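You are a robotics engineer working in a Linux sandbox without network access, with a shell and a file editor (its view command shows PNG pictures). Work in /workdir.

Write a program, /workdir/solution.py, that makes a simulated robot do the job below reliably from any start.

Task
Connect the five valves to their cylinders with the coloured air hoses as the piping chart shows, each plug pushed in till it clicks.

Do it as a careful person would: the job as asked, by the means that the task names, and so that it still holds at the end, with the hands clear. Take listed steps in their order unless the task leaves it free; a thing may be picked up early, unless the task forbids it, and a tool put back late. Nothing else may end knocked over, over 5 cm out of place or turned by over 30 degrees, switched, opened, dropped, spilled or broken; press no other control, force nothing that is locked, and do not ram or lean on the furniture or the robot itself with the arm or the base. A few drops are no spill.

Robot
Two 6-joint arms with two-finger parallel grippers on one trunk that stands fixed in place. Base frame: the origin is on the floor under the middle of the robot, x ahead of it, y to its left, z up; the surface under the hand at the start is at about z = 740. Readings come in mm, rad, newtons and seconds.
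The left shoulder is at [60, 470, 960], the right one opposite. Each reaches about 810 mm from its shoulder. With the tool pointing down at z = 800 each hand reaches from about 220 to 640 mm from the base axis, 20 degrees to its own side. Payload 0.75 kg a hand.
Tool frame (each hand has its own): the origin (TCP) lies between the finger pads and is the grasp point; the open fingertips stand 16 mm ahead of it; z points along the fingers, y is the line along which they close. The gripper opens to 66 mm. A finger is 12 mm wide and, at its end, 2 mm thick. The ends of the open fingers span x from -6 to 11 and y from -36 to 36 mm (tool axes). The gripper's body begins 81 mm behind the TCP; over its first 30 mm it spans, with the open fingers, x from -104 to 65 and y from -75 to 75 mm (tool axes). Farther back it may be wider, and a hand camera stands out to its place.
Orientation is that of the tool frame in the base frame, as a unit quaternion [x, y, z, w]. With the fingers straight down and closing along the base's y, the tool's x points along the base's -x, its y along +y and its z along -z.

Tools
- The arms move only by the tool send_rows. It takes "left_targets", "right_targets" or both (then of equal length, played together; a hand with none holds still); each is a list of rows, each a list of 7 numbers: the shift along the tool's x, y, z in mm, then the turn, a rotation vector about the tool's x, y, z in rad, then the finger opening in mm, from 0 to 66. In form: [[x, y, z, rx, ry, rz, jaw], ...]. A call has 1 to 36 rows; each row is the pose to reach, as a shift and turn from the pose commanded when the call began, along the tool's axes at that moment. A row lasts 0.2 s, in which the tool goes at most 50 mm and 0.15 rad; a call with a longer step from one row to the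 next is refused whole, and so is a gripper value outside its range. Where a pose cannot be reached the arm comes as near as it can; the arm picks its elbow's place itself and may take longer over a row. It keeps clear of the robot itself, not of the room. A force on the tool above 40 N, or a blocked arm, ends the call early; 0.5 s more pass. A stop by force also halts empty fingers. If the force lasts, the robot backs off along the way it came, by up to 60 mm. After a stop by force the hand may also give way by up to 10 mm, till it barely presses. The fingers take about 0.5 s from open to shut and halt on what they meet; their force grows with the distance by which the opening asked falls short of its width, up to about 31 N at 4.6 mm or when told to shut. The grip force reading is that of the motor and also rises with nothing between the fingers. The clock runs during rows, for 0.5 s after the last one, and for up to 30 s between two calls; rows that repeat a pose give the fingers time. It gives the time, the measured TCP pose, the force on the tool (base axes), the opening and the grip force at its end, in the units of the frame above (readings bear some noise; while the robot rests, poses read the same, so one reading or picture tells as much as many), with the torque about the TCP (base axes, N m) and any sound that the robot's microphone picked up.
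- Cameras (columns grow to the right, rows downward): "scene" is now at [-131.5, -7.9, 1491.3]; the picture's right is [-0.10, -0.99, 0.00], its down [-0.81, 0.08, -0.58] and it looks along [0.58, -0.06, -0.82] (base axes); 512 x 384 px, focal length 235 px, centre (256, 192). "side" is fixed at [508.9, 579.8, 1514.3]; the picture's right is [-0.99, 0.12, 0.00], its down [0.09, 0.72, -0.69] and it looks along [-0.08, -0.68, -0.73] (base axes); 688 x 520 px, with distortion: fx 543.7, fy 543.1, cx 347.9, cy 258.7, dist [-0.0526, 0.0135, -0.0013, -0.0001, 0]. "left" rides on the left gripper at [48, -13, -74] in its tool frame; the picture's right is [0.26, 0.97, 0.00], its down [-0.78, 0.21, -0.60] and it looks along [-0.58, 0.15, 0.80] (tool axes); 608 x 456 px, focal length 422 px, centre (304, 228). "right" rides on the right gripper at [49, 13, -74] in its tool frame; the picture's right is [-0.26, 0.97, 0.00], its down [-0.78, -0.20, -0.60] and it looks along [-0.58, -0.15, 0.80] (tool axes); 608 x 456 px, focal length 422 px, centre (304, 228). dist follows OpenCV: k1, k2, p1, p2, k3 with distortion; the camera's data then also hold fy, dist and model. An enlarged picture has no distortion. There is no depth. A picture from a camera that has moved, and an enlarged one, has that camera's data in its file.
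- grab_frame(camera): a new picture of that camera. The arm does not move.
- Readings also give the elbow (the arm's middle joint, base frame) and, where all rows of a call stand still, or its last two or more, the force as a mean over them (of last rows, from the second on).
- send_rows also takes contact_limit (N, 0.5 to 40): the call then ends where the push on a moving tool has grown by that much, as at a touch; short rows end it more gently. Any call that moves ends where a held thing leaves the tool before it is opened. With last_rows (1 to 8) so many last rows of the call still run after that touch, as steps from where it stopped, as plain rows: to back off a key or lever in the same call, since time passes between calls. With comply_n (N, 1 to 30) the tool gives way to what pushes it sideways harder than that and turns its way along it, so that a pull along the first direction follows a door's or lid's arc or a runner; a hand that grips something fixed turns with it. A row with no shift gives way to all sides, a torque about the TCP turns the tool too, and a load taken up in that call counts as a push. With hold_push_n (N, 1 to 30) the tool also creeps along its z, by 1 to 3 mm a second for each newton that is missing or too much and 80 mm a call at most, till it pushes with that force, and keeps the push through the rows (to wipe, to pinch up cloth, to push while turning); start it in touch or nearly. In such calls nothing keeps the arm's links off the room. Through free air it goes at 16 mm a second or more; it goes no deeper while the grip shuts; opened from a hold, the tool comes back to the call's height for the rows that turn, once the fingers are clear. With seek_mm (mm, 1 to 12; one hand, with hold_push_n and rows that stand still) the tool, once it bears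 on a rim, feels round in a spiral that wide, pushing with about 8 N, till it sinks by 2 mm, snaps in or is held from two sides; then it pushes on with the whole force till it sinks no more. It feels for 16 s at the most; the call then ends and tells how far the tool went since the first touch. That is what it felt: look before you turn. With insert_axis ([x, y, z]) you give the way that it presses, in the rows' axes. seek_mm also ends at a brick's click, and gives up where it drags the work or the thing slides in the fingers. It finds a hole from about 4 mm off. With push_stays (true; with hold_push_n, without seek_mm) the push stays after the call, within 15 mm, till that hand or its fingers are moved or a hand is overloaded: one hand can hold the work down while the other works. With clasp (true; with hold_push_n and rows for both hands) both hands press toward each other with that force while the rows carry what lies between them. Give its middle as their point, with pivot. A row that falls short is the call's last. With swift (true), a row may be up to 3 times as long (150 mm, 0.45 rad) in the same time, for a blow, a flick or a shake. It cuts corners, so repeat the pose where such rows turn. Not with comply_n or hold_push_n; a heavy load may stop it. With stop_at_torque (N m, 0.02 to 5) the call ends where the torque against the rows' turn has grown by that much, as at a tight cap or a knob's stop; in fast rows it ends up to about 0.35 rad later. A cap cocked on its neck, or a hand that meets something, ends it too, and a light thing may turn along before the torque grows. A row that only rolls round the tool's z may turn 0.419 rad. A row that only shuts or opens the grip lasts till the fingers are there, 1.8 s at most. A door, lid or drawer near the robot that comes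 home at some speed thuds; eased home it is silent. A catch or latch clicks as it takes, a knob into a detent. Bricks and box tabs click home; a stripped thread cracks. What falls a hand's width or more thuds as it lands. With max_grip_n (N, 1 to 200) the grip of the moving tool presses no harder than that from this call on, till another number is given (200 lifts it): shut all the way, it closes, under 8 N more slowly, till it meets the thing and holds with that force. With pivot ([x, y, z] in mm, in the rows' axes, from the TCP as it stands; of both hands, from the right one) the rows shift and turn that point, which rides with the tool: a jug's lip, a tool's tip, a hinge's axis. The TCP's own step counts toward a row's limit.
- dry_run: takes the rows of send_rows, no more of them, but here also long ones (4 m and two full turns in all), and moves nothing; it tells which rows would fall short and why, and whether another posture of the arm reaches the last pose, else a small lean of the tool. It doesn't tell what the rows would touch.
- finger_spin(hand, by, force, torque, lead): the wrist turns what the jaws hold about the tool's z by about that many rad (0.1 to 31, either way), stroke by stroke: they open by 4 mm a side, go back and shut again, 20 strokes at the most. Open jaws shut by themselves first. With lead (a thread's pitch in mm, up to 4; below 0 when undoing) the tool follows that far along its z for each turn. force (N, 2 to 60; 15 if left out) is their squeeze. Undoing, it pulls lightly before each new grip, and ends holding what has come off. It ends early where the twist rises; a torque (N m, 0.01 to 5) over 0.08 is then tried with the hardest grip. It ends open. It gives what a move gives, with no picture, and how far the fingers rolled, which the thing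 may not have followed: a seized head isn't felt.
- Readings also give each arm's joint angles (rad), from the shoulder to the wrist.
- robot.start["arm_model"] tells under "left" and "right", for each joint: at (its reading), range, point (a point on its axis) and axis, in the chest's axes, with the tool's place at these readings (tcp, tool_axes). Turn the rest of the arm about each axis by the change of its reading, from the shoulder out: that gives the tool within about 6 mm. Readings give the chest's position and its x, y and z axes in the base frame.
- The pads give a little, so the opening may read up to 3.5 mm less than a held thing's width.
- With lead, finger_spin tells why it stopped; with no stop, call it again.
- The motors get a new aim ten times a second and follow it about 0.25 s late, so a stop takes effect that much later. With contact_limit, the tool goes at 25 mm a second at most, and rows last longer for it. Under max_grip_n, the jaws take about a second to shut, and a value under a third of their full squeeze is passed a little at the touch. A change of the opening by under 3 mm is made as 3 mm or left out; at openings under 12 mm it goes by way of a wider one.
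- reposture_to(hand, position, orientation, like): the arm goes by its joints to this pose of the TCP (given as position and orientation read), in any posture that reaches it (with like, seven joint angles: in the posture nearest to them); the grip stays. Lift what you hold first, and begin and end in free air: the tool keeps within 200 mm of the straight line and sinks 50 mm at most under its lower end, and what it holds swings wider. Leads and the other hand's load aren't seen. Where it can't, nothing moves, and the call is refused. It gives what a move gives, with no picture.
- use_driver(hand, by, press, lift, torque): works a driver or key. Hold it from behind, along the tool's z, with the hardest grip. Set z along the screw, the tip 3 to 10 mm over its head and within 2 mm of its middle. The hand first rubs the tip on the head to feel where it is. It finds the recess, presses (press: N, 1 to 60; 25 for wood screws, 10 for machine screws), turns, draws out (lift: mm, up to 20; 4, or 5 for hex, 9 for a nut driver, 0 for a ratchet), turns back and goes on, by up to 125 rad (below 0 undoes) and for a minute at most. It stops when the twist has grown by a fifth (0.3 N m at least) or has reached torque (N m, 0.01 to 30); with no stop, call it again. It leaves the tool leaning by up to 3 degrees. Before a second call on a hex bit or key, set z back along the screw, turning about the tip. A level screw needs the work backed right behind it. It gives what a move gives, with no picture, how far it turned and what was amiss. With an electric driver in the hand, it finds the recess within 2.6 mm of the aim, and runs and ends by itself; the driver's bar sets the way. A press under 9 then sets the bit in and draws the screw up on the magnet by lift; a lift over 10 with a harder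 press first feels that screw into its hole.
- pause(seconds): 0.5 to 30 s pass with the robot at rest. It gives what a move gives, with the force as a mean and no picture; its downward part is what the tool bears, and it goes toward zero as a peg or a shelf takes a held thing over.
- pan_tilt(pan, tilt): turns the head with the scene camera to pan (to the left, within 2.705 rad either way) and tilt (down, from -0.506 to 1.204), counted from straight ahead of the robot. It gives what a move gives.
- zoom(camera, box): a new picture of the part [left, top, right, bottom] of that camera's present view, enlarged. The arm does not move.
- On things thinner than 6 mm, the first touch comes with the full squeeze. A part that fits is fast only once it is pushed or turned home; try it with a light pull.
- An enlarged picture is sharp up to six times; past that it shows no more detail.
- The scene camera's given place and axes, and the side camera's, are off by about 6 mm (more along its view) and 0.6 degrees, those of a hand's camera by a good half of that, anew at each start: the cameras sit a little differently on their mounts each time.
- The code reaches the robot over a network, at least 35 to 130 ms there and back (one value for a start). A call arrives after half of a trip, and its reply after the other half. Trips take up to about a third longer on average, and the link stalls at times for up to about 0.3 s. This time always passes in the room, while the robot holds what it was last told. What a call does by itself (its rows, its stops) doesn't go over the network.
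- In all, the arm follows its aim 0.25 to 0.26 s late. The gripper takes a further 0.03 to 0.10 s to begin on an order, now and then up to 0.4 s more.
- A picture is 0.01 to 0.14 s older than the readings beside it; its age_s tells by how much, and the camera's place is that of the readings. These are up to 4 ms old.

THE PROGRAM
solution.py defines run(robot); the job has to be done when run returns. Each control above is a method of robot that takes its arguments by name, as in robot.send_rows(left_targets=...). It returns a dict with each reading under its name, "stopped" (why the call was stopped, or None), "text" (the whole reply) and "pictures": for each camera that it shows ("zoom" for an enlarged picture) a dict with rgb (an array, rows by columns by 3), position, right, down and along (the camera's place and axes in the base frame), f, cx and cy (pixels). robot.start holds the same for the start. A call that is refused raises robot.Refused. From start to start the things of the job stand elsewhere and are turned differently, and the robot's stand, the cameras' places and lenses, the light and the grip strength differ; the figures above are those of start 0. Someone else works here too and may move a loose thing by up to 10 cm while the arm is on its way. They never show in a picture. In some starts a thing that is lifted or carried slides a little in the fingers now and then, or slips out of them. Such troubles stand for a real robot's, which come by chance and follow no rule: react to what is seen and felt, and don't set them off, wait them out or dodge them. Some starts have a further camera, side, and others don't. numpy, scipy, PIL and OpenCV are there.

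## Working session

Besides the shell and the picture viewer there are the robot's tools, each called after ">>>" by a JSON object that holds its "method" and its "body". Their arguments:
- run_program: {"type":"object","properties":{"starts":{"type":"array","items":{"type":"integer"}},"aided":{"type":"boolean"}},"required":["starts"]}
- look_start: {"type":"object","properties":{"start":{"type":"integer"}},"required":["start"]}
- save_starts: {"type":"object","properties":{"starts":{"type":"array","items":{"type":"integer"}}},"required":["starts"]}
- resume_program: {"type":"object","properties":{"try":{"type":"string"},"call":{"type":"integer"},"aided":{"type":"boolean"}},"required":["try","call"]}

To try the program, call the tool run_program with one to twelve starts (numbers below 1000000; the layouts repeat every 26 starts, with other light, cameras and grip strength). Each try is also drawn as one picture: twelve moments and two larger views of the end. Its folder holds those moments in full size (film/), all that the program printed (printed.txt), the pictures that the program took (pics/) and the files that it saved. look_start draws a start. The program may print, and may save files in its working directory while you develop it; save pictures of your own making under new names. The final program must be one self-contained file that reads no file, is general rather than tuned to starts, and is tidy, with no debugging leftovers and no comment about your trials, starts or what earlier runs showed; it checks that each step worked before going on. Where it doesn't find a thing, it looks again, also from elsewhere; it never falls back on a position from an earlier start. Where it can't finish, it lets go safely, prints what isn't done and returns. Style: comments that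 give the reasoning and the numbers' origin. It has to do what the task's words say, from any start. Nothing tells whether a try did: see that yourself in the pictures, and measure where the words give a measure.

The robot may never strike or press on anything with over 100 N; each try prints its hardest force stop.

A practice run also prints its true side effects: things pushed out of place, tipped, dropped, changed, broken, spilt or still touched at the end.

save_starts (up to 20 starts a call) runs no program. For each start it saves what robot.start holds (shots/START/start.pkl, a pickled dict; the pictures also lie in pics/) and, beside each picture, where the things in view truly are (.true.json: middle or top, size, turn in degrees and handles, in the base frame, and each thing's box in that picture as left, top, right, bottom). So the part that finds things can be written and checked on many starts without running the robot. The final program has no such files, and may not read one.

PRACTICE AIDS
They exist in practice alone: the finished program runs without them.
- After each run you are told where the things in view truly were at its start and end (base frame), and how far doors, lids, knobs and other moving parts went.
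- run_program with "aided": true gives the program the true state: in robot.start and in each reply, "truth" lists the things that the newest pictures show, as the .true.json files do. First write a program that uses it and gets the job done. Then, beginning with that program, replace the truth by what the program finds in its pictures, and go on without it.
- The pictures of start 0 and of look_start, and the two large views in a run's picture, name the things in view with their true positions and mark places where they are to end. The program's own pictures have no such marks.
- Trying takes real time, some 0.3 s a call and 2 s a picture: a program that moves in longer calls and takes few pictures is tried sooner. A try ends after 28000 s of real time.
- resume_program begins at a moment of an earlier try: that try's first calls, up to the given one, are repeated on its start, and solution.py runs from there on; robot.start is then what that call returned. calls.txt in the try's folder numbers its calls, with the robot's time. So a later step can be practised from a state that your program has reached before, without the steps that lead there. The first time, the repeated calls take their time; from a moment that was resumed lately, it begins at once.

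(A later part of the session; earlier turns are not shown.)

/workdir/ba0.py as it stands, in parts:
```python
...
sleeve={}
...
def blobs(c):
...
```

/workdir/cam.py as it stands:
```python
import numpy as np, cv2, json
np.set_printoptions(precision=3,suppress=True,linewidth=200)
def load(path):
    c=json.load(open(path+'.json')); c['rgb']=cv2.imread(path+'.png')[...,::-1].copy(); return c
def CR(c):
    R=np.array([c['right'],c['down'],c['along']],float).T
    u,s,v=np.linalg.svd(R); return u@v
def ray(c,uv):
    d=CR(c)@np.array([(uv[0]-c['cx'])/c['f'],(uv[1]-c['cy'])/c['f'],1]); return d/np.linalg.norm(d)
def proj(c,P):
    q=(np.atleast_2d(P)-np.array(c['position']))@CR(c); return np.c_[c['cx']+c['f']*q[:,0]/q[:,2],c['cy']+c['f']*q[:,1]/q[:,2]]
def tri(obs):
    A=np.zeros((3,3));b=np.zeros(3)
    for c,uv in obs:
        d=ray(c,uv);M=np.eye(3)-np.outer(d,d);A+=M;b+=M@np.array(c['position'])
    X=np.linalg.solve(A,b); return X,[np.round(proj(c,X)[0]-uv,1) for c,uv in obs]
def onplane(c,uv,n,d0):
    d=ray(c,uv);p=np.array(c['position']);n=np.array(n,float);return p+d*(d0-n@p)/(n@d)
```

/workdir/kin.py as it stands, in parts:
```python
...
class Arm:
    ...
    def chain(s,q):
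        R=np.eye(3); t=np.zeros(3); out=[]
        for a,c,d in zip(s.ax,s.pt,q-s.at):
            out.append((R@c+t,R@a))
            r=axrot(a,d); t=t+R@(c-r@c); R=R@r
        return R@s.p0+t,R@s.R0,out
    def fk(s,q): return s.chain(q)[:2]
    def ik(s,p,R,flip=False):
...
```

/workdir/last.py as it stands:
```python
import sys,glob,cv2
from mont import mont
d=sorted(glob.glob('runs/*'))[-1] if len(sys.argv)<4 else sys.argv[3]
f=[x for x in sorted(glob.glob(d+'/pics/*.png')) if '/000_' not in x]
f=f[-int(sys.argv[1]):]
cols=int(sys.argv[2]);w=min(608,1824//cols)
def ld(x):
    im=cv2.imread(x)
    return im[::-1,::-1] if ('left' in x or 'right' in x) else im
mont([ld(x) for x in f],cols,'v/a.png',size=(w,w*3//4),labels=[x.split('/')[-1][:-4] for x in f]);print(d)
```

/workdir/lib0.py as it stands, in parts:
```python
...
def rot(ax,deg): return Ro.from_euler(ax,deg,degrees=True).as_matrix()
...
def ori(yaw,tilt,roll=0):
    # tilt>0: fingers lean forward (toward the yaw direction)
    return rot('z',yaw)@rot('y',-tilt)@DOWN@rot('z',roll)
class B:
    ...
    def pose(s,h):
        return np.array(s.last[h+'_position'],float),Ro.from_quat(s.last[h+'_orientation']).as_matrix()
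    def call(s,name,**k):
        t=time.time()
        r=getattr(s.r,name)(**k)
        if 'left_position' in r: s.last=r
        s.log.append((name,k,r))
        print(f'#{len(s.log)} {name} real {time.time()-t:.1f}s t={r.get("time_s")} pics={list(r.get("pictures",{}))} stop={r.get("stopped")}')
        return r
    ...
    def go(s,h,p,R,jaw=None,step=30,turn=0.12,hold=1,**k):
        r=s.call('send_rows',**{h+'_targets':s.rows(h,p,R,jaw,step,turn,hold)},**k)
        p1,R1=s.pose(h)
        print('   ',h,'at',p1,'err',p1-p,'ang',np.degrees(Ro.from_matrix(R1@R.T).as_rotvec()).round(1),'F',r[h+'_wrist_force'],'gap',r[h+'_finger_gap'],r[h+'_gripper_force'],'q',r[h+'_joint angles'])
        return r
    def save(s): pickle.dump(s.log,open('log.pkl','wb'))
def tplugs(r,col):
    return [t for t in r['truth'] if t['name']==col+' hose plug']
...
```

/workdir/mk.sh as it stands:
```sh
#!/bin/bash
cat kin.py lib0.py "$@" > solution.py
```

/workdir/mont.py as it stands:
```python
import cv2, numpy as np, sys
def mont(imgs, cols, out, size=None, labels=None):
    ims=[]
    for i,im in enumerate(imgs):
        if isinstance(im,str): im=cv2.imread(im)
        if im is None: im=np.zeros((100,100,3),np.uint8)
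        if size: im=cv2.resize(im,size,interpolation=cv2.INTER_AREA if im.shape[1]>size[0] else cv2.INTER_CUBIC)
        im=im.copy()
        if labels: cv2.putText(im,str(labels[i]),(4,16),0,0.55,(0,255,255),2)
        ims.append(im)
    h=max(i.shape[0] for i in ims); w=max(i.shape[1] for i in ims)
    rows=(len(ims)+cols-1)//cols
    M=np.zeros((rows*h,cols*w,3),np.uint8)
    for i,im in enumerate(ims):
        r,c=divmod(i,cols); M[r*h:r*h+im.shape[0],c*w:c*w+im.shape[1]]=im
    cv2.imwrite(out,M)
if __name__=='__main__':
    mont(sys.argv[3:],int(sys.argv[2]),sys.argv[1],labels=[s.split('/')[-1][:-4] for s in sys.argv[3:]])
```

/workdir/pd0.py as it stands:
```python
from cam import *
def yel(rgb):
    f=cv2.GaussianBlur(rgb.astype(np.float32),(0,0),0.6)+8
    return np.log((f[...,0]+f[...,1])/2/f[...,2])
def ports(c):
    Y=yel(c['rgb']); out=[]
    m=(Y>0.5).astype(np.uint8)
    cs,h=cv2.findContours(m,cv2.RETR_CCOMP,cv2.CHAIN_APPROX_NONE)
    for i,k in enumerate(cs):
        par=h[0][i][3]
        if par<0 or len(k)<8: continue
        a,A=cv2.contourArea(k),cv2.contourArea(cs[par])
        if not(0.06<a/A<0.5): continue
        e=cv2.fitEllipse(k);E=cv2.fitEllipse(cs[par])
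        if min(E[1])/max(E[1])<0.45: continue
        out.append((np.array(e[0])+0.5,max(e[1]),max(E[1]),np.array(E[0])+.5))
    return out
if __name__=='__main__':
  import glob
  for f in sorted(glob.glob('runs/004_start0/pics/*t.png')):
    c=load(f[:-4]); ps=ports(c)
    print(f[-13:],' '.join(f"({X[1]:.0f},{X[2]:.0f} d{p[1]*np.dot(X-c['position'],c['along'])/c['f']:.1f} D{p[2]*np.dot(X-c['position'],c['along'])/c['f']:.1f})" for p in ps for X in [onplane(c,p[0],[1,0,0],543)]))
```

View /workdir/v/a.png

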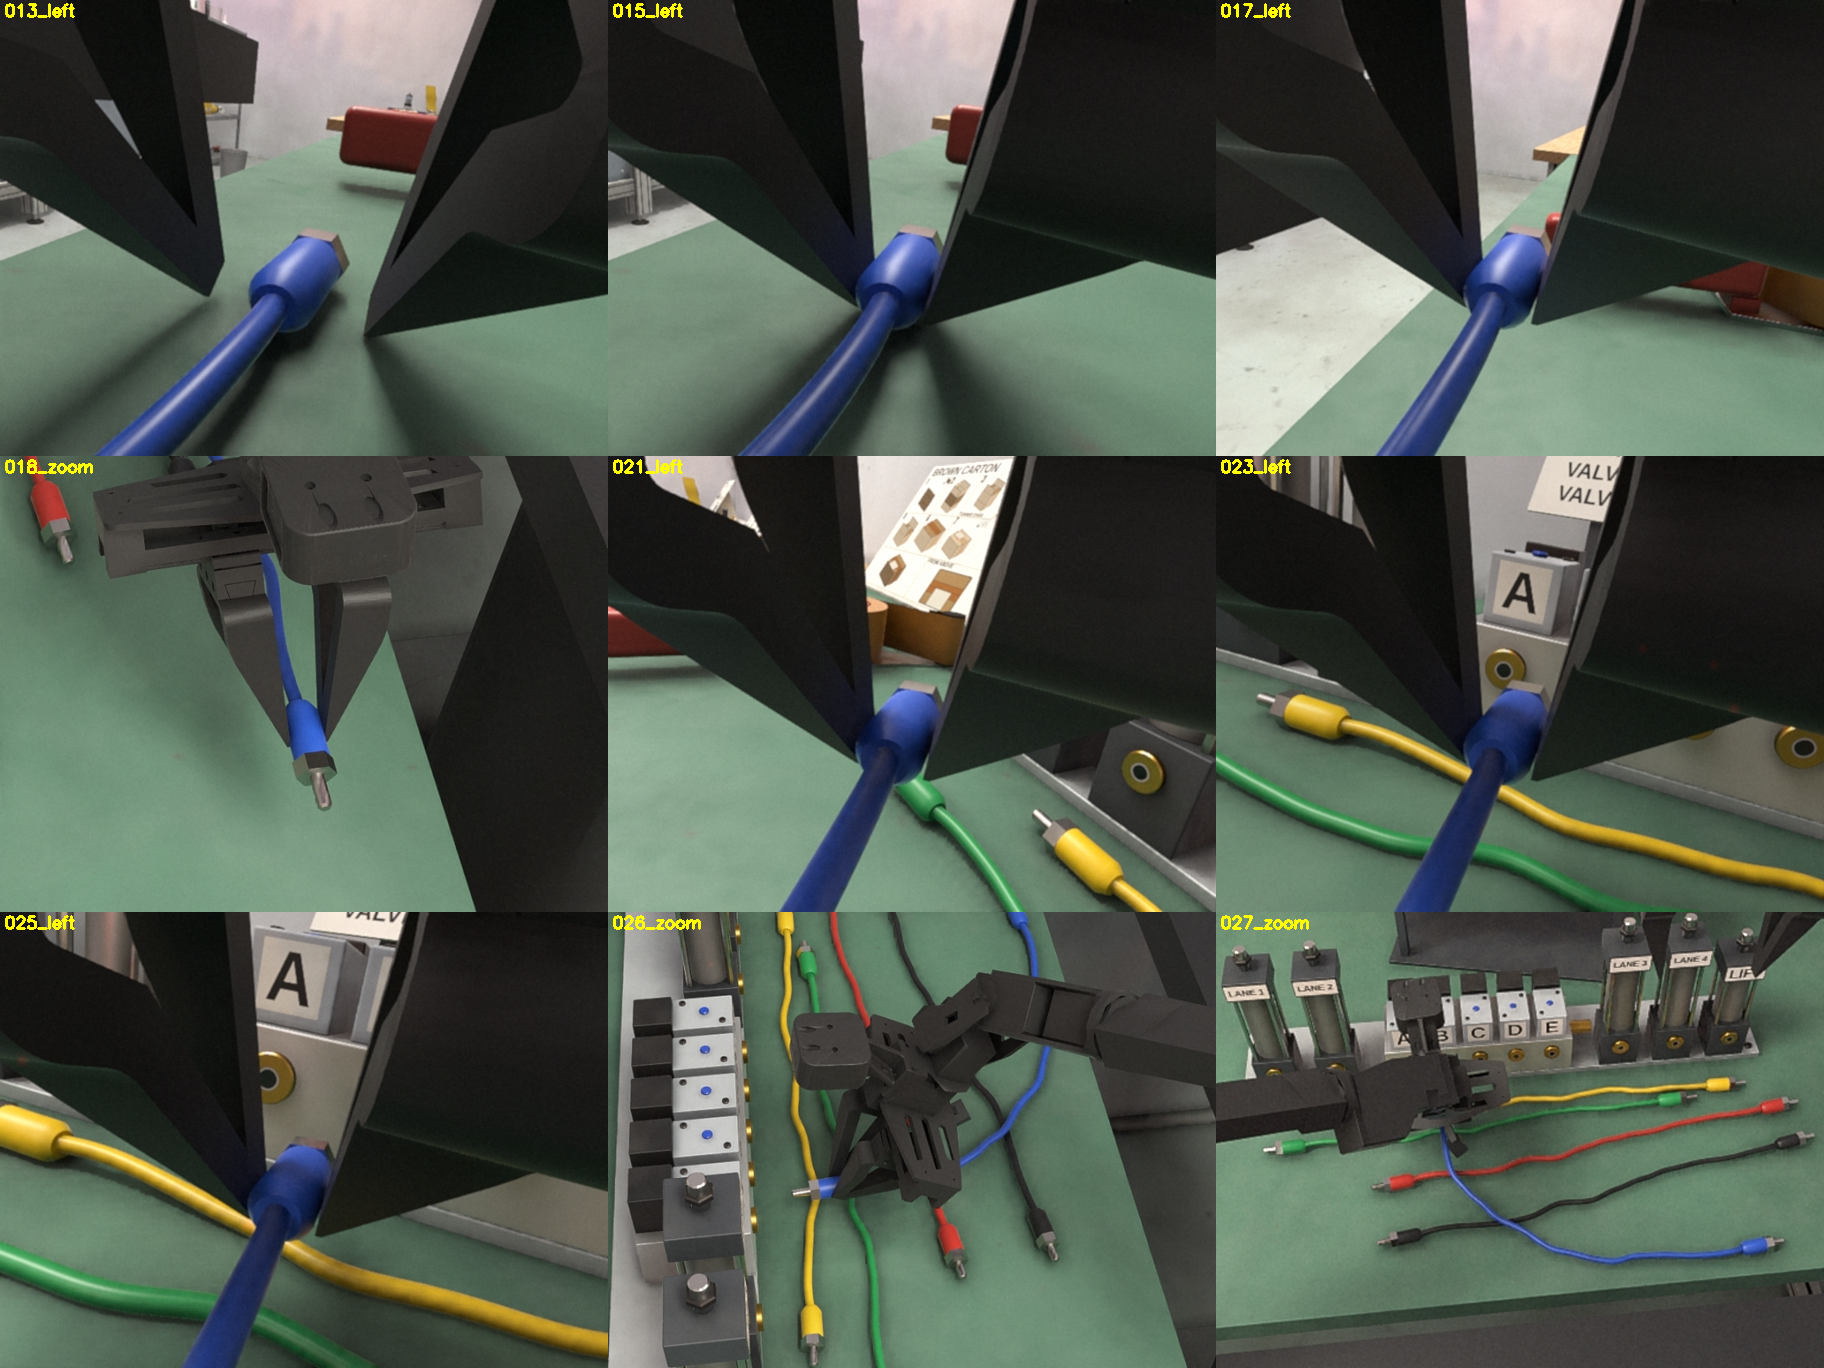

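```bash
cd /workdir
cat > sfm.py <<'E'
from pd0 import *
from kin import *
import pickle,glob
from scipy.optimize import least_squares
from scipy.sparse import lil_matrix
import ba0h
files=[f[:-4] for f in sorted(glob.glob('runs/004_start0/pics/*t.png')) if f[-12:-9] not in('004','006','026','031')]+['runs/003_start0/pics/005_right','runs/003_start0/pics/007_right']
C=[load(f) for f in files]
for c,f in zip(C,files): c['name']=f[-9:]
sift=cv2.SIFT_create(contrastThreshold=0.02)
for c in C:
    g=cv2.cvtColor(c['rgb'],cv2.COLOR_RGB2GRAY); g2=cv2.resize(g,None,fx=2,fy=2,interpolation=cv2.INTER_CUBIC)
    k,d=sift.detectAndCompute(g2,None); c['k']=(np.array([x.pt for x in k])+.5-.25)/2; c['d']=d
par={}
def find(a):
    while par.setdefault(a,a)!=a: a=par[a]
    return a
bf=cv2.BFMatcher()
for i in range(len(C)):
    for j in range(i):
        m=[a for a,b in bf.knnMatch(C[i]['d'],C[j]['d'],k=2) if a.distance<.7*b.distance]
        m=[a for a in m if np.linalg.norm(C[i]['k'][a.queryIdx]-C[j]['k'][a.trainIdx])>4]
        good=[]
        for a in m:
            X,e=tri([(C[i],C[i]['k'][a.queryIdx]),(C[j],C[j]['k'][a.trainIdx])])
            if 430<X[0]<950 and 690<X[2]<1200 and np.abs(e).max()<45: good.append(a)
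        if len(good)<12: continue
        p=np.array([C[i]['k'][a.queryIdx] for a in good]);q=np.array([C[j]['k'][a.trainIdx] for a in good])
        K=np.array([[421.8,0,304],[0,421.8,228],[0,0,1]])
        E,mask=cv2.findEssentialMat(p,q,K,cv2.RANSAC,.999,.7)
        if mask is None or mask.sum()<10: continue
        for a,ok in zip(good,mask.ravel()):
            if ok: par[find((i,a.queryIdx))]=find((j,a.trainIdx))
T={}
for a in list(par): T.setdefault(find(a),[]).append(a)
tracks=[[(i,C[i]['k'][k]) for i,k in t] for t in T.values() if len(t)>=3 and len({i for i,_ in t})==len(t)]
Y0=np.array([205,135,55,15,-25,-65,-105,-187,-254,-320.])
pt=[[] for _ in range(10)]
for i,c in enumerate(C):
    for p in ports(c):
        y=onplane(c,p[0],[1,0,0],535)[1]+(14 if 'left' in c['name'] else 0)+{'029_left':12,'053_right':-25}.get(c['name'].strip('/'),0)
        pt[int(np.argmin(abs(Y0-y)))].append((i,p[0]))
fixed=[(i,P,uv) for i,c in enumerate(C) for P,uv in ba0h.blobs(c)]
tracks=pt+tracks
X0=np.array([tri([(C[i],uv) for i,uv in t])[0] for t in tracks]);X0[:10]=np.c_[np.full(10,540),Y0,np.full(10,775)]
print(len(tracks),len(fixed))
ci=np.array([i for t in tracks for i,_ in t]);pi=np.array([k for k,t in enumerate(tracks) for _ in t]);UV=np.array([uv for t in tracks for _,uv in t])
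fi=np.array([f[0] for f in fixed]);FP=np.array([f[1] for f in fixed]);FU=np.array([f[2] for f in fixed])
P0=np.array([c['position'] for c in C]);R0=np.array([CR(c) for c in C]);n=len(C)
def cams(x):
    e=x[:6*n].reshape(n,6); return P0+e[:,:3],Ro.from_rotvec(e[:,3:]/200).as_matrix()@R0
def pr(P,R,i,X):
    q=np.einsum('nij,ni->nj',R[i],X-P[i]); return q[:,:2]/q[:,2:]*421.8+[304,228]
W=np.where(pi<10,2.,1.)
def res(x):
    P,R=cams(x);X=x[6*n:].reshape(-1,3)
    return np.r_[((pr(P,R,ci,X[pi])-UV)*W[:,None]).ravel(),(pr(P,R,fi,FP)-FU).ravel()/2,x[:6*n]/200]
S=lil_matrix((2*len(ci)+2*len(fi)+6*n,6*n+3*len(tracks)),dtype=int)
for k,(i,j) in enumerate(zip(ci,pi)): S[2*k:2*k+2,6*i:6*i+6]=1;S[2*k:2*k+2,6*n+3*j:6*n+3*j+3]=1
for k,i in enumerate(fi): S[2*len(ci)+2*k:2*len(ci)+2*k+2,6*i:6*i+6]=1
for k in range(6*n): S[2*len(ci)+2*len(fi)+k,k]=1
from scipy.optimize._numdiff import approx_derivative,group_columns
import scipy.sparse as sp, scipy.sparse.linalg as sl
S=S.tocsr();G=group_columns(S)
x=np.r_[np.zeros(6*n),X0.ravel()]
for sc in [30]*6+[10]*6+[3]*6+[1]*8+[.6]*8:
    r=res(x);J=approx_derivative(res,x,sparsity=(S,G),abs_step=1e-4,method='2-point');w=1/(1+(r/sc)**2)
    H=(J.T@sp.diags(w)@J+1e-4*sp.eye(len(x))).tocsc();x=x-sl.spsolve(H,J.T@(w*r))
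r=res(x);print('med',np.median(abs(r[:2*len(ci)])),'ports',np.median(abs(r[:2*(pi<10).sum()]))/2,np.sort(abs(r[:2*(pi<10).sum()]))[-6:]/2,'plugs',np.median(abs(r[2*len(ci):-6*n]))*2)
X=x[6*n:].reshape(-1,3);print(X[:10].T.round(1),np.linalg.norm(np.diff(X[:10],axis=0),axis=1).round(1))
P,R=cams(x)
for i,c in enumerate(C):
    print(c['name'],(ci==i).sum(),x[6*i:6*i+3].round(1),np.degrees(x[6*i+3:6*i+6]/200).round(1))
    c['read']=(np.array(c['position']),CR(c));c['position']=P[i];c['right'],c['down'],c['along']=R[i].T
pickle.dump((C,X),open('sfm.pkl','wb'))
E
sed -n '1,31p' ba0.py | sed '/^views=/,$d' > ba0h.py; time python3 sfm.py
```

```text
440 23
med 0.10891131589514202 ports 0.04577803732789221 [ 1.223  1.799  2.884  3.646 14.838 40.537] plugs 0.4922988755413371
[[ 535.5  541.3  541.6  541.4  541.5  541.7  541.9  542.5  542.5  544.6]
 [ 208.8  138.7   57.1   14.9  -27.4  -69.7 -112.  -193.9 -259.6 -325.8]
 [ 781.2  778.6  778.5  778.6  778.6  778.5  778.3  777.9  778.   776.7]] [70.4 81.6 42.2 42.3 42.3 42.3 81.9 65.7 66.2]
/000_left 15 [10.4 13.5  5.7] [-2.7  4.4  0.9]
000_right 88 [-5.3  1.5  6.9] [ 4.3  2.9 -0.5]
/010_left 25 [ -5.3   0.7 -15.8] [-2.5 -1.5  6.1]
/013_left 145 [10.4  7.4  0.6] [-1.9  3.9  3.2]
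/015_left 185 [10.   6.8  0.9] [-1.4  3.8  3.9]
/017_left 13 [17.6 39.  15.6] [-10.7   7.1   0.4]
/020_left 65 [11.   9.2 -0.5] [-2.1  3.2  4.4]
/022_left 131 [11.3  8.1 -0.4] [-2.1  4.   3. ]
/024_left 106 [11.7  8.1 -0.5] [-2.1  4.2  2.5]
/029_left 112 [11.4  5.4  3.2] [-2.8  1.8  5.1]
034_right 39 [-2.1 -3.3  2.7] [ 4.4  2.7 -3.9]
037_right 170 [-1.4 -2.   3.7] [ 3.9  3.9 -3.3]
039_right 238 [-2.4 -2.   3.5] [ 3.   4.5 -3.5]
041_right 18 [-1.1 -7.8  1.1] [ 4.4  2.5 -4.2]
044_right 104 [ 0.2 -5.  -0.8] [ 3.8  2.8 -4.2]
046_right 91 [-0.  -2.7  2.2] [ 3.8  3.8 -3.6]
048_right 71 [ 0.4 -1.6  3.2] [ 3.7  4.5 -2. ]
050_right 76 [1.9 0.5 9.8] [ 4.8  4.1 -1.6]
053_right 108 [ -1.3 -10.8   0.4] [ 2.1  2.9 -5.7]
005_right 40 [-0.1 -0.8  5.4] [ 4.3  3.2 -3.6]
007_right 20 [ 8.3 15.9  3.9] [  3.1   3.6 -10.5]
real	0m33.564s
user	0m43.051s
sys	0m0.832s
```

```bash
cd /workdir
cat > e1.py <<'E'
def tip(b):
    b.call('grab_frame',camera='left')
    t=max(tplugs(b.last,'blue'),key=lambda t:t['centre'][0]);print('    truth',t['centre'],t['yaw'],t['tilt'])
    return np.array(t['centre'])
def run(robot):
    b=B(robot)
    R=ori(-3.5,41)
    b.go('left',[470,0,797],R,jaw=0,hold=2)
    for i in range(3):
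        c=tip(b);d=np.array([507,15,778.5])-c
        if i and np.abs(d[1:]).max()<1.2: break
        b.go('left',b.pose('left')[0]+d,R,hold=2)
    c=tip(b)
    b.call('zoom',camera='side',box=[260,270,340,330])
    ax=(b.pose('left')[1].T@rot('z',-3.5)@[1,0,0]).tolist()
    r=b.call('send_rows',left_targets=[[0,0,0,0,0,0,0]]*3,hold_push_n=22,seek_mm=5,insert_axis=ax);print(r['text'])
    c=tip(b)
    b.call('zoom',camera='side',box=[260,270,340,330])
    b.save()
E
./mk.sh e1.py
```

```text
(no output)
```

>>> {"method": "resume_program", "body": {"try": "007_start0", "call": 20, "aided": true}}

```text
start 0: the program ran to its end; ended at 31 s after 12 calls; force stops 1, the hardest at 40 N; side effects: blue hose a is still touched; picture: runs/008_start0/film.png
truly, at the start (base frame, mm): red air hose middle [429.0, -146.0, 745.0]; red hose plug middle [398.0, 78.0, 748.0], turned -173.0 degrees; red hose plug middle [460.0, -370.0, 748.0], turned -173.0 degrees; blue air hose middle [310.0, 13.0, 745.0]; blue hose plug middle [325.0, 239.0, 748.0], turned -5.0 degrees; blue hose plug middle [298.0, -213.0, 748.0], turned 176.0 degrees; yellow air hose middle [503.0, -91.0, 745.0]; yellow hose plug middle [508.0, 136.0, 748.0], turned 179.0 degrees; yellow hose plug middle [498.0, -317.0, 748.0], turned 178.0 degrees; black air hose middle [366.0, -151.0, 745.0]; black hose plug middle [327.0, 72.0, 748.0], turned -173.0 degrees; black hose plug middle [408.0, -373.0, 748.0], turned -171.0 degrees; green air hose middle [472.0, -29.0, 745.0]; green hose plug middle [460.0, 197.0, 748.0], turned -178.0 degrees; green hose plug middle [482.0, -255.0, 748.0], turned -178.0 degrees
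truly, at the end (base frame, mm): red air hose middle [429.0, -146.0, 745.0]; red hose plug middle [398.0, 78.0, 748.0], turned -173.0 degrees; red hose plug middle [460.0, -370.0, 748.0], turned -173.0 degrees; blue air hose middle [353.0, -99.0, 750.0]; blue hose plug middle [523.0, 11.0, 776.0], turned -56.0 degrees; blue hose plug middle [273.0, -299.0, 747.0], turned 175.0 degrees; yellow air hose middle [503.0, -91.0, 745.0]; yellow hose plug middle [508.0, 136.0, 748.0], turned 179.0 degrees; yellow hose plug middle [498.0, -317.0, 748.0], turned 178.0 degrees; black air hose middle [366.0, -151.0, 745.0]; black hose plug middle [327.0, 72.0, 748.0], turned -173.0 degrees; black hose plug middle [408.0, -373.0, 748.0], turned -171.0 degrees; green air hose middle [472.0, -29.0, 745.0]; green hose plug middle [460.0, 197.0, 748.0], turned -178.0 degrees; green hose plug middle [482.0, -255.0, 748.0], turned -178.0 degrees; piping chart middle [801.0, -96.0, 940.0], turned -104.0 degrees
.0, 13.0, 775.0] -73.0 91
#3 send_rows real 1.6s t=23.8 pics=[] stop=None
    left at [482.9   2.1 795.6] err [-1.9 -0.1  2. ] ang [-0.  -0.1 -0.4] F [-4.6, 6.6, 0.8] gap 14.0 31.2 q [1.004, 0.951, 0.0, 1.105, -0.826, 0.803, 1.443]
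#4 grab_frame real 0.6s t=None pics=['left'] stop=None
    truth [505.0, 15.0, 781.0] -67.0 92
#5 send_rows real 1.5s t=25.0 pics=[] stop=None
    left at [485.6  -1.7 797.2] err [ 0.7 -3.8  4.1] ang [-0.3 -0.3 -0.3] F [-6.4, 10.0, 2.4] gap 14.0 30.8 q [1.004, 0.962, 0.0, 1.077, -0.82, 0.808, 1.435]
#6 grab_frame real 0.6s t=None pics=['left'] stop=None
    truth [508.0, 11.0, 782.0] -66.0 92
#7 send_rows real 1.7s t=26.3 pics=[] stop=None
    left at [485.3   2.1 793.4] err [ 0.7 -0.2 -0.3] ang [-0.2 -0.1  0. ] F [0.7, -1.8, 0.0] gap 14.0 30.9 q [1.002, 0.962, 0.0, 1.091, -0.826, 0.805, 1.449]
#8 grab_frame real 0.6s t=None pics=['left'] stop=None
    truth [507.0, 15.0, 778.0] -66.0 92
#9 zoom real 1.0s t=None pics=['zoom'] stop=None
#10 send_rows real 6.5s t=31.0 pics=[] stop=stopped in row 3 (left hand): the force on the tool passed its limit at 40 N (the readings are from after the stop); the commanded pose is now the measured one
time_s: 31.0
left_position: [504.7, -1.1, 788.0]
left_orientation: [0.02, 0.943, -0.003, 0.333]
left_wrist_force: [6.5, -10.3, 1.7]
left_mean force: [-11.47, 10.53, 4.37]
left_ft_torque: [0.16, 0.23, 0.29]
left_finger_gap: 13.5
left_gripper_force: 31.2
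left_joint angles: [0.97, 1.044, 0.0, 0.925, -0.723, 0.874, 1.319]
left_elbow: [222.9, 230.9, 1060.1]
right_position: [303.7, -182.6, 1119.7]
right_orientation: [-0.001, 1.0, -0.005, -0.003]
right_wrist_force: [0.5, -0.2, 0.1]
right_mean force: [-0.13, -0.17, -0.06]
right_ft_torque: [-0.04, 0.02, -0.02]
right_finger_gap: 66.0
right_gripper_force: 0.0
right_joint angles: [0.869, 0.091, 0.0, 1.257, -0.002, 1.806, 0.866]
right_elbow: [116.1, -404.0, 1253.2]
left joints allow a turn about the tool's z of: [4.363, -1.745]
the left tool went since the first touch: [5.1, -0.7, -6.4]
chest position: [-0.1, 0.1, 960.0]
chest axes: [[1.0, 0.0, 0.0001], [0.0, 1.0, 0.0], [-0.0001, 0.0, 1.0]]
head pan, tilt: [-0.105, 0.953]
stops so far: 1, the hardest at 40 N
stopped in row 3 (left hand): the force on the tool passed its limit at 40 N (the readings are from after the stop); the commanded pose is now the measured one
#11 grab_frame real 0.7s t=None pics=['left'] stop=None
    truth [523.0, 11.0, 776.0] -55.0 101
#12 zoom real 0.7s t=None pics=['zoom'] stop=None
```

```bash
cd /workdir; python3 last.py 4 4; head -5 runs/008_start0/printed.txt; cat runs/008_start0/calls.txt | tail -14 | tr '\n' ';'
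```

```text
runs/008_start0
#1 send_rows real 1.1s t=22.5 pics=[] stop=None
    left at [470.8   0.2 790.1] err [ 0.8  0.2 -6.9] ang [0.4 0.6 0.2] F [0.0, -0.5, -0.3] gap 14.0 31.2 q [1.025, 0.951, 0.0, 1.119, -0.824, 0.817, 1.468]
#2 grab_frame real 0.8s t=None pics=['left'] stop=None
    truth [493.0, 13.0, 775.0] -73.0 91
#3 send_rows real 1.6s t=23.8 pics=[] stop=None
19 20.0 s grab_frame;20 21.4 s send_rows;21 22.5 s send_rows;22 22.6 s grab_frame;23 23.8 s send_rows;24 23.9 s grab_frame;25 25.0 s send_rows;26 25.1 s grab_frame;27 26.3 s send_rows;28 26.3 s grab_frame;29 26.6 s zoom;30 31.0 s send_rows;31 31.1 s grab_frame;32 31.2 s zoom;
```

View /workdir/v/a.png

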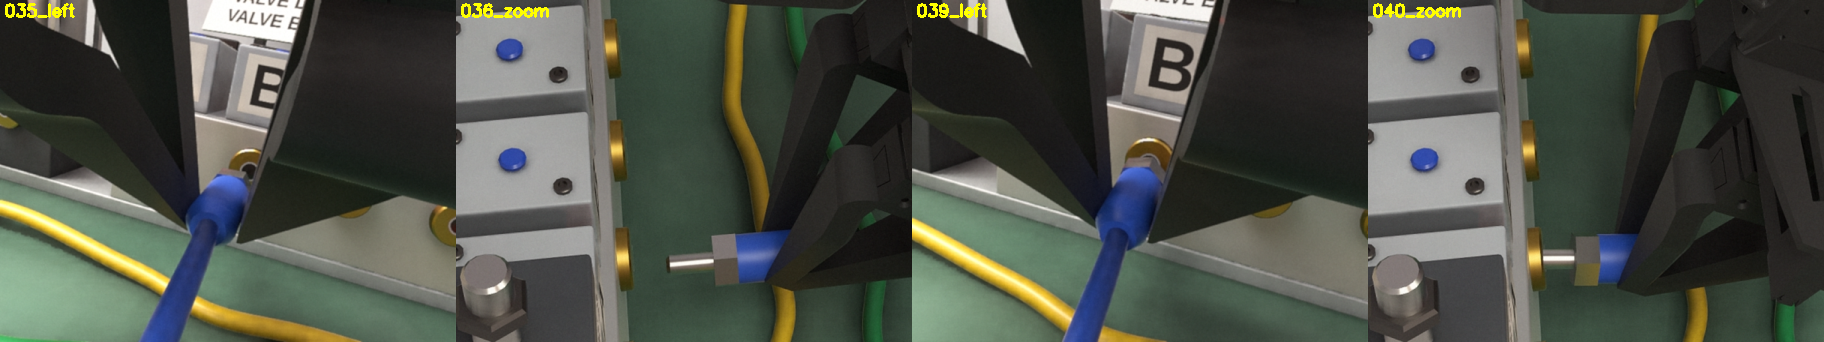

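```bash
cd /workdir; cat > e1.py <<'E'
def run(robot):
    b=B(robot);h='left';A=Arm(robot.start,h)
    pc,Rc=b.pose(h);rec=[]
    def to(p,R,n=1,hold=2,pic=False,tag=''):
        nonlocal pc,Rc
        d=Rc.T@(p-pc);w=Ro.from_matrix(Rc.T@R).as_rotvec()
        r=robot.send_rows(left_targets=[[*map(float,d*min(1,i/n)),*map(float,w*min(1,i/n)),66] for i in range(1,n+1+hold)])
        pc,Rc=p,R
        r=dict(r);r.pop('text');r['cmd']=(p,R);r['tag']=tag
        if pic: r['pic']=robot.grab_frame(camera=h)['pictures'][h]
        rec.append(r)
    to(np.array([400,60,900.]),ori(0,25),n=10)
    to(np.array([450,55,810.]),ori(0,38),n=6,pic=True)
    for i in range(3): to(pc,Rc,hold=5,tag='wait')
    q0=A.ik(pc,Rc);pf,Rf=A.fk(q0);dp=pc-pf
    for j,d in enumerate([.003,.004,.004,.006,.006,.01]):
        q=q0.copy()
        for k,s in enumerate([1]*6+[-1]*12+[1]*6):
            q[j]+=s*d;p,R=A.fk(q);to(p+dp,R,pic=k%2==1,tag=j)
    pickle.dump(rec,open('rec.pkl','wb'))
E
./mk.sh e1.py; cat > rect.py <<'E'
from cam import *
import pickle
C,X=pickle.load(open('sfm.pkl','rb'))
C={c['name'].strip('/'):c for c in C}
O=np.array([541.6,-27.4,778.5])
def rect(c,x,y0,y1,z0,z1,s=4):
    ys=y0-(np.arange(int((y0-y1)*s))+.5)/s;zs=z0-(np.arange(int((z0-z1)*s))+.5)/s
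    Y,Z=np.meshgrid(ys,zs);P=np.c_[np.full(Y.size,x),Y.ravel(),Z.ravel()]+O
    uv=(proj(c,P)-.5).astype(np.float32).reshape(*Y.shape,2)
    im=cv2.remap(c['rgb'][...,::-1],uv[...,0],uv[...,1],cv2.INTER_CUBIC);im=(255*(im/255.)**.7).astype('uint8')
    for y in range(int(np.ceil(y1/10))*10,int(y0)+1,10):
        u=int((y0-y)*s);cv2.line(im,(u,0),(u,6),(0,255,255),1)
        if y%20==0: cv2.putText(im,str(y),(u-10,18),0,.35,(0,255,255))
    for z in range(int(np.ceil(z1/10))*10,int(z0)+1,10):
        v=int((z0-z)*s);cv2.line(im,(0,v),(6,v),(0,255,255),1);cv2.putText(im,str(z),(8,v+4),0,.35,(0,255,255))
    return im
if __name__=='__main__':
    P=X[10:]-O
    for n,m in [('valve labels',(abs(P[:,1])<105)&(P[:,2]>15)&(P[:,2]<48)&(P[:,0]<15)&(P[:,0]>-5)),('valve tops',(abs(P[:,1])<105)&(P[:,2]>40)&(P[:,2]<65)&(P[:,0]>15)&(P[:,0]<80)),('cyl labels',(abs(P[:,1])>130)&(P[:,2]>70)&(P[:,0]<20))]:
        print(n,m.sum(),np.percentile(P[m],[10,50,90],axis=0).T.round(1).tolist())
    a=rect(C['013_left'],4,200,-120,140,-45);b=rect(C['034_right'],4,-150,-340,140,-45)
    cv2.imwrite('v/a.png',np.hstack([a,b]))
E
python3 rect.py
```

```text
valve labels 73 [[7.2, 8.0, 8.9], [-83.3, 13.3, 84.7], [27.8, 35.3, 43.6]]
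valve tops 1 [[28.6, 28.6, 28.6], [41.3, 41.3, 41.3], [49.1, 49.1, 49.1]]
cyl labels 7 [[3.9, 4.4, 6.5], [151.9, 169.4, 197.3], [120.2, 121.8, 125.5]]
```

>>> {"method": "run_program", "body": {"starts": [0]}}

```text
start 0: the program ran to its end; ended at 186 s after 222 calls; force stops 0; side effects: none; picture: runs/009_start0/film.png
truly, at the start (base frame, mm): red air hose middle [429.0, -146.0, 745.0]; red hose plug middle [398.0, 78.0, 748.0], turned -173.0 degrees; red hose plug middle [460.0, -370.0, 748.0], turned -173.0 degrees; blue air hose middle [310.0, 13.0, 745.0]; blue hose plug middle [325.0, 239.0, 748.0], turned -5.0 degrees; blue hose plug middle [298.0, -213.0, 748.0], turned 176.0 degrees; yellow air hose middle [503.0, -91.0, 745.0]; yellow hose plug middle [508.0, 136.0, 748.0], turned 179.0 degrees; yellow hose plug middle [498.0, -317.0, 748.0], turned 178.0 degrees; black air hose middle [366.0, -151.0, 745.0]; black hose plug middle [327.0, 72.0, 748.0], turned -173.0 degrees; black hose plug middle [408.0, -373.0, 748.0], turned -171.0 degrees; green air hose middle [472.0, -29.0, 745.0]; green hose plug middle [460.0, 197.0, 748.0], turned -178.0 degrees; green hose plug middle [482.0, -255.0, 748.0], turned -178.0 degrees
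truly, at the end (base frame, mm): red air hose middle [429.0, -146.0, 745.0]; red hose plug middle [398.0, 78.0, 748.0], turned -173.0 degrees; red hose plug middle [460.0, -370.0, 748.0], turned -173.0 degrees; blue air hose middle [310.0, 13.0, 745.0]; blue hose plug middle [325.0, 239.0, 748.0], turned -5.0 degrees; blue hose plug middle [298.0, -213.0, 748.0], turned 176.0 degrees; yellow air hose middle [503.0, -91.0, 745.0]; yellow hose plug middle [508.0, 136.0, 748.0], turned 179.0 degrees; yellow hose plug middle [498.0, -317.0, 748.0], turned 178.0 degrees; black air hose middle [366.0, -151.0, 745.0]; black hose plug middle [327.0, 72.0, 748.0], turned -173.0 degrees; black hose plug middle [408.0, -373.0, 748.0], turned -171.0 degrees; green air hose middle [472.0, -29.0, 745.0]; green hose plug middle [460.0, 197.0, 748.0], turned -178.0 degrees; green hose plug middle [482.0, -255.0, 748.0], turned -178.0 degrees; red tape gun middle [459.0, 427.0, 769.0], turned 5.0 degrees
```

View /workdir/v/a.png

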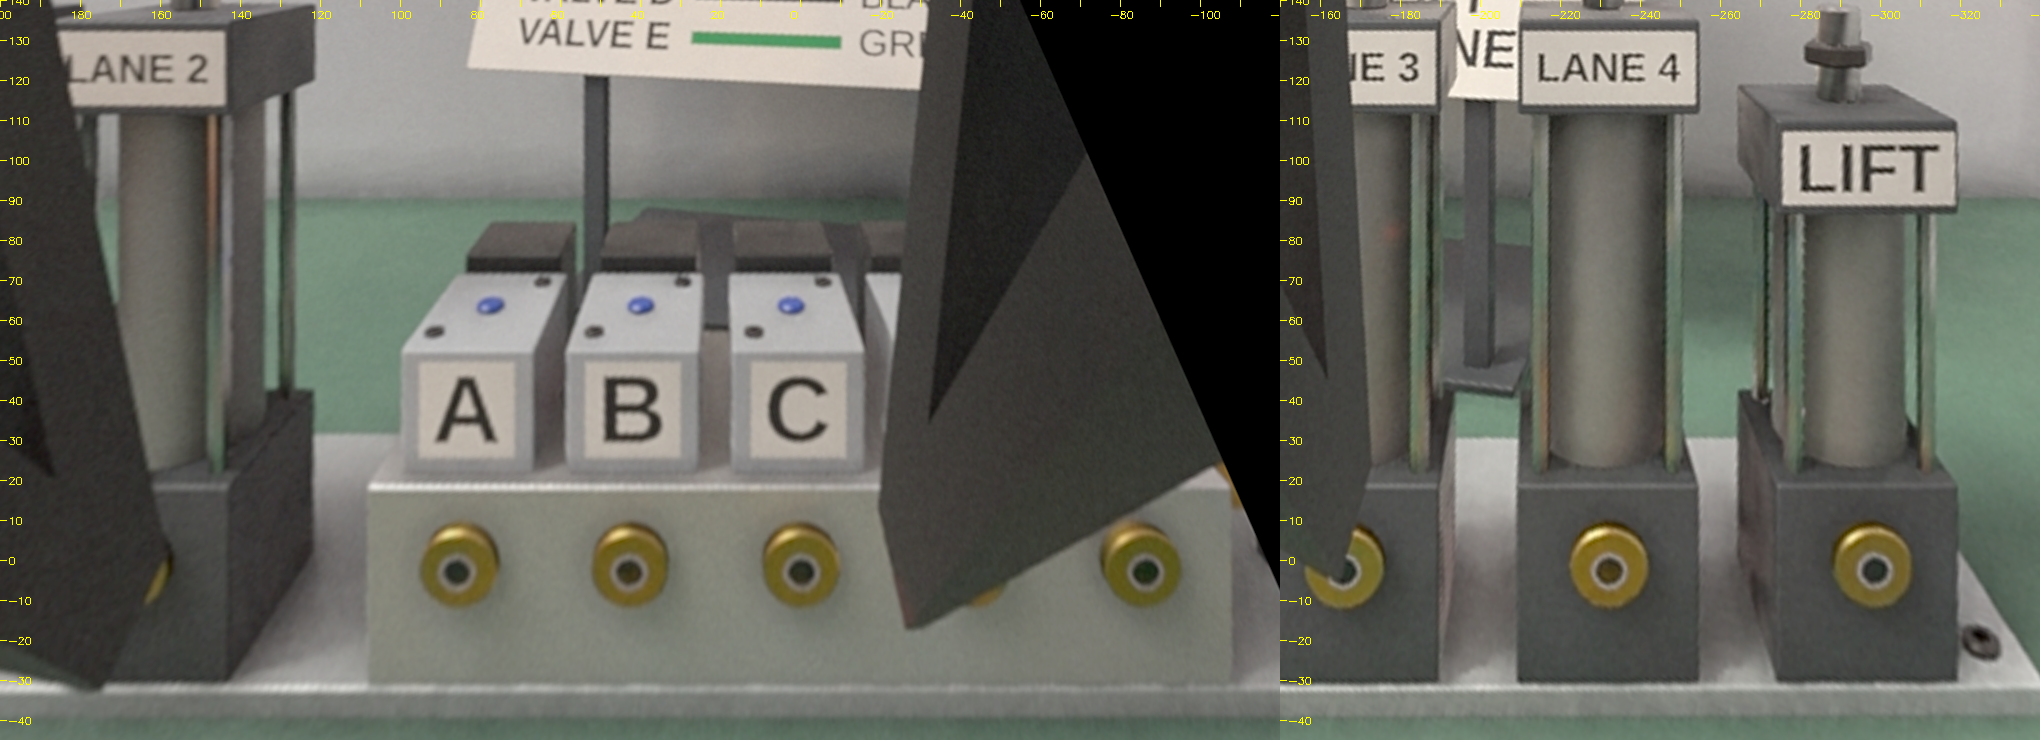

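```bash
cd /workdir; cat > fr1.py <<'E'
from kin import *
import pickle,sys
np.set_printoptions(precision=1,suppress=True,linewidth=200)
s=pickle.load(open('shots/0/start.pkl','rb'))
rec=pickle.load(open('runs/009_start0/rec.pkl','rb'));h='left';A=Arm(s,h)
import matplotlib; matplotlib.use('Agg')
E
python3 -c "import matplotlib" ; cat > fr1.py <<'E'
from kin import *
import pickle,sys
np.set_printoptions(precision=1,suppress=True,linewidth=200)
s=pickle.load(open('shots/0/start.pkl','rb'))
rec=pickle.load(open('runs/009_start0/rec.pkl','rb'));h='left';A=Arm(s,h)
q0=None;out={}
for r in rec[1:]:
    qc=A.ik(*r['cmd']);pm=np.array(r[h+'_position']);qm=np.array(r[h+'_joint angles'])[Arm.J]
    if q0 is None:q0=qc
    _,_,ch=A.chain(qm);F=np.array(r.get(h+'_mean force',r[h+'_wrist_force']));T=np.array(r[h+'_ft_torque'])
    tau=np.array([a@(T+np.cross((pm-c)/1000,F)) for c,a in ch])
    out.setdefault(r['tag'],[]).append(((qc-q0)*1000,(qm-q0)*1000,tau,F,T))
for t in ('','wait'):
    for o in out[t]: print(t,o[1],o[2].round(2).tolist(),o[3],o[4].tolist())
for j in range(6):
    o=out[j];print('joint',j)
    print(' cmd ',' '.join(f'{x[0][j]:5.0f}' for x in o))
    print(' meas',' '.join(f'{x[1][j]:5.0f}' for x in o))
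    print(' tau ',' '.join(f'{x[2][j]:5.2f}' for x in o))
    print(' others end',o[-1][1],o[-1][2].round(2).tolist())
E
python3 fr1.py
```

```text
 [  1.1  -6.3   3.6  17.6   5.5 -11.8] [-0.75, -0.11, 2.03, 0.35, 1.57, 0.03] [-4.8  6.6  2.7] [0.18, 0.07, 0.17]
wait [  1.1  -6.3   2.6  17.6   3.5 -11.8] [-0.79, -0.28, 1.79, 0.33, 1.47, 0.07] [-4.4  6.3  2.8] [0.13, 0.06, 0.18]
wait [  1.1  -4.3   0.6  17.6   3.5 -11.8] [-0.66, -0.41, 1.49, 0.31, 1.29, 0.09] [-4.   5.5  2.8] [0.1, 0.08, 0.18]
wait [  1.1  -4.3   0.6  15.6   3.5 -11.8] [-0.53, -0.4, 1.25, 0.24, 1.09, 0.05] [-3.4  4.7  2.4] [0.09, 0.06, 0.13]
joint 0
 cmd      3     6     9    12    15    18    15    12     9     6     3     0    -3    -6    -9   -12   -15   -18   -15   -12    -9    -6    -3     0
 meas     1     1     8    10    15    15    15    15    10    10     6     1    -1    -2    -8    -9   -13   -18   -18   -16   -11    -9    -6    -4
 tau  -0.77 -0.32 -0.86 -0.75 -1.16 -0.19 -0.48  0.04 -0.20  0.25  0.28 -0.25  0.12 -0.12 -0.51  0.50 -0.57  0.09 -0.19 -0.38 -0.72 -0.89  0.25 -0.24
 others end [-3.9  0.7 -3.4  7.6  2.5  0.2] [-0.24, -0.57, -0.13, -0.02, 0.22, 0.06]
joint 1
 cmd      4     8    12    16    20    24    20    16    12     8     4     0    -4    -8   -12   -16   -20   -24   -20   -16   -12    -8    -4     0
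 meas     1     1     4     8    11    20    20    20    20    20    18    18    18    16     9     4     2    -1    -3    -3    -3    -3    -3    -3
 tau  -0.28 -1.31 -0.91 -1.45 -1.71 -0.67  0.27  0.16  0.75  0.75  0.58  1.62  1.86  2.49  0.86  2.45  2.08  2.27  1.13  0.42  0.67  0.11 -0.61 -0.42
 others end [-0.9 -3.3 -3.4  7.6  2.5 -4.8] [-0.37, -0.42, 0.69, 0.03, 0.67, -0.03]
joint 2
 cmd      4     8    12    16    20    24    20    16    12     8     4    -0    -4    -8   -12   -16   -20   -24   -20   -16   -12    -8    -4    -0
 meas    -3     3    13    13    15    15    15    15    15     6    -1    -3    -3    -6    -6   -13   -18   -20   -20   -18   -18   -13   -11    -6
 tau  -0.92 -1.49 -1.32  0.46 -1.42 -0.16  0.76  0.13  1.94  1.39  2.18  0.92  1.33  1.41  0.87  2.06  1.05  1.82 -0.02  0.16 -0.39 -1.48  0.03 -1.43
 others end [-0.9  0.7 -6.4 10.6  0.5  0.2] [0.4, -0.93, -1.43, -0.17, -0.56, 0.06]
joint 3
 cmd      6    12    18    24    30    36    30    24    18    12     6     0    -6   -12   -18   -24   -30   -36   -30   -24   -18   -12    -6     0
 meas    11    13    16    36    36    44    46    29    29    29    11    11     9     8   -10   -10   -25   -25   -25   -18   -10    -3     3    11
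 tau  -0.20 -0.07 -0.37  0.02 -0.02 -0.18 -0.12 -0.05  0.00  0.22 -0.20  0.05  0.08  0.07  0.03  0.25  0.16  0.04  0.02 -0.22 -0.02 -0.00  0.11  0.03
 others end [-0.9  1.7 -3.4 10.6  2.5 -7.8] [-0.14, 0.14, 0.51, 0.03, 0.21, -0.04]
joint 4
 cmd      6    12    18    24    30    36    30    24    18    12     6     0    -6   -12   -18   -24   -30   -36   -30   -24   -18   -12    -6     0
 meas     2     9    10    21    24    33    35    26    26    17    10    10     2    -5   -14   -14   -23   -23   -23   -26   -19   -19    -9    -2
 tau  -0.31 -0.36 -0.63 -0.40 -0.26  0.02  0.80  0.55  0.56  0.06 -0.01  0.81  0.14  0.19 -0.23  0.81  0.23  0.50 -0.02 -1.01  0.46 -0.27  0.26  0.42
 others end [ 1.1  1.7  0.6  2.6 -1.5  2.2] [-0.39, 0.17, 0.93, 0.26, 0.42, 0.09]
joint 5
 cmd     10    20    30    40    50    60    50    40    30    20    10    -0   -10   -20   -30   -40   -50   -60   -50   -40   -30   -20   -10    -0
 meas     2    13    25    37    47    61    58    33    23    13     2    -5   -12   -28   -31   -42   -50   -59   -56   -40   -35   -21   -15    -7
 tau   0.02 -0.02 -0.05  0.02  0.01 -0.03  0.09 -0.03 -0.00  0.03 -0.02  0.07  0.05  0.01  0.10  0.07  0.12  0.07  0.02  0.07  0.08  0.03 -0.00  0.01
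 others end [ 1.1  3.7 -3.4  5.6  3.5 -6.8] [0.15, -0.36, -0.69, -0.1, -0.18, 0.01]Traceback (most recent call last):
  File "<string>", line 1, in <module>
    import matplotlib
ModuleNotFoundError: No module named 'matplotlib'
```

```bash
cd /workdir; cat > fr2.py <<'E'
from kin import *
import pickle,sys
from scipy.optimize import least_squares
np.set_printoptions(precision=2,suppress=True,linewidth=200)
s=pickle.load(open('shots/0/start.pkl','rb'))
rec=pickle.load(open('runs/009_start0/rec.pkl','rb'));h='left';A=Arm(s,h)
D=[]
for r in rec[1:]:
    qc=A.ik(*r['cmd']);qm=np.array(r[h+'_joint angles'])[Arm.J]
    D.append(np.r_[(qc-qm),r[h+'_mean force'],r[h+'_ft_torque']])
D=np.array(D);X=np.c_[D[:,:6],np.ones(len(D))]
B=np.linalg.lstsq(X,D[:,6:],rcond=None)[0];print(B.T,(X@B-D[:,6:]).std(0))
pm,_,ch=A.chain(qm);Jv=np.array([np.cross(a,(pm-c)/1000) for c,a in ch]).T;Jw=np.array([a for c,a in ch]).T
print('Jv^T F per lag');print(Jv.T@B.T[:3,:6]);print('full');print(Jv.T@B.T[:3,:6]+Jw.T@B.T[3:,:6])
print('pinv');print(np.linalg.pinv(Jv.T));print(np.linalg.inv(np.r_[Jv,Jw].T))
E
python3 fr2.py
```

```text
[[ 109.91 -182.79  264.47  103.84  185.92  -62.17    0.04]
 [ -73.38  280.3  -399.17 -136.99 -281.2   104.89    0.17]
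 [ -50.27  268.76   46.73  -10.14  -42.25   -5.94    0.63]
 [   6.45   -0.27   -2.27    5.4   -12.44    3.2     0.  ]
 [  -4.59    1.03    1.76   -2.34    3.11   -3.69    0.02]
 [  -6.28    0.87    0.54   -2.58   -6.72   -5.71   -0.  ]] [1.19 2.13 0.47 0.13 0.05 0.11]
Jv^T F per lag
[[ -17.08  -33.21   45.56   10.21   32.26  -15.02]
 [   9.79  -99.73  -98.71  -20.29  -27.43   21.79]
 [ -24.31   26.74 -172.5   -53.38  -98.06   42.05]
 [  -7.77   -2.71  -32.91  -10.51  -16.78    7.31]
 [ -14.71   56.19  -79.76  -27.39  -56.24   20.96]
 [  -0.      0.01   -0.01   -0.     -0.01    0.  ]]
full
[[ -10.79  -34.08   45.02   12.79   38.98   -9.31]
 [  12.73  -99.41  -99.66  -17.01  -36.21   22.49]
 [ -21.36   27.07 -173.46  -50.1  -106.84   42.75]
 [ -17.39   -1.39  -30.38  -15.99  -12.98    0.07]
 [ -13.45   56.51  -81.23  -24.7   -70.19   20.01]
 [  -8.9     0.86    1.8    -5.34    2.28   -6.46]]
pinv
[[-1.64  1.17 -1.93 -0.65 -1.25 -0.  ]
 [-0.69 -1.12  1.94  0.27  1.68  0.  ]
 [ 0.17 -2.07  0.5   0.07  0.97  0.  ]]
[[-1.7   1.53 -3.09  1.2  -0.01 -3.02]
 [-1.09 -2.39  4.8  -1.89 -2.28  1.75]
 [-0.   -1.99 -0.07  1.61  1.37 -2.22]
 [ 0.17  0.38 -0.76  0.3   1.15 -0.89]
 [-0.27 -0.   -0.5   1.83  0.17 -1.8 ]
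 [ 0.13  0.29 -0.59  0.24  0.89  0.57]]
```

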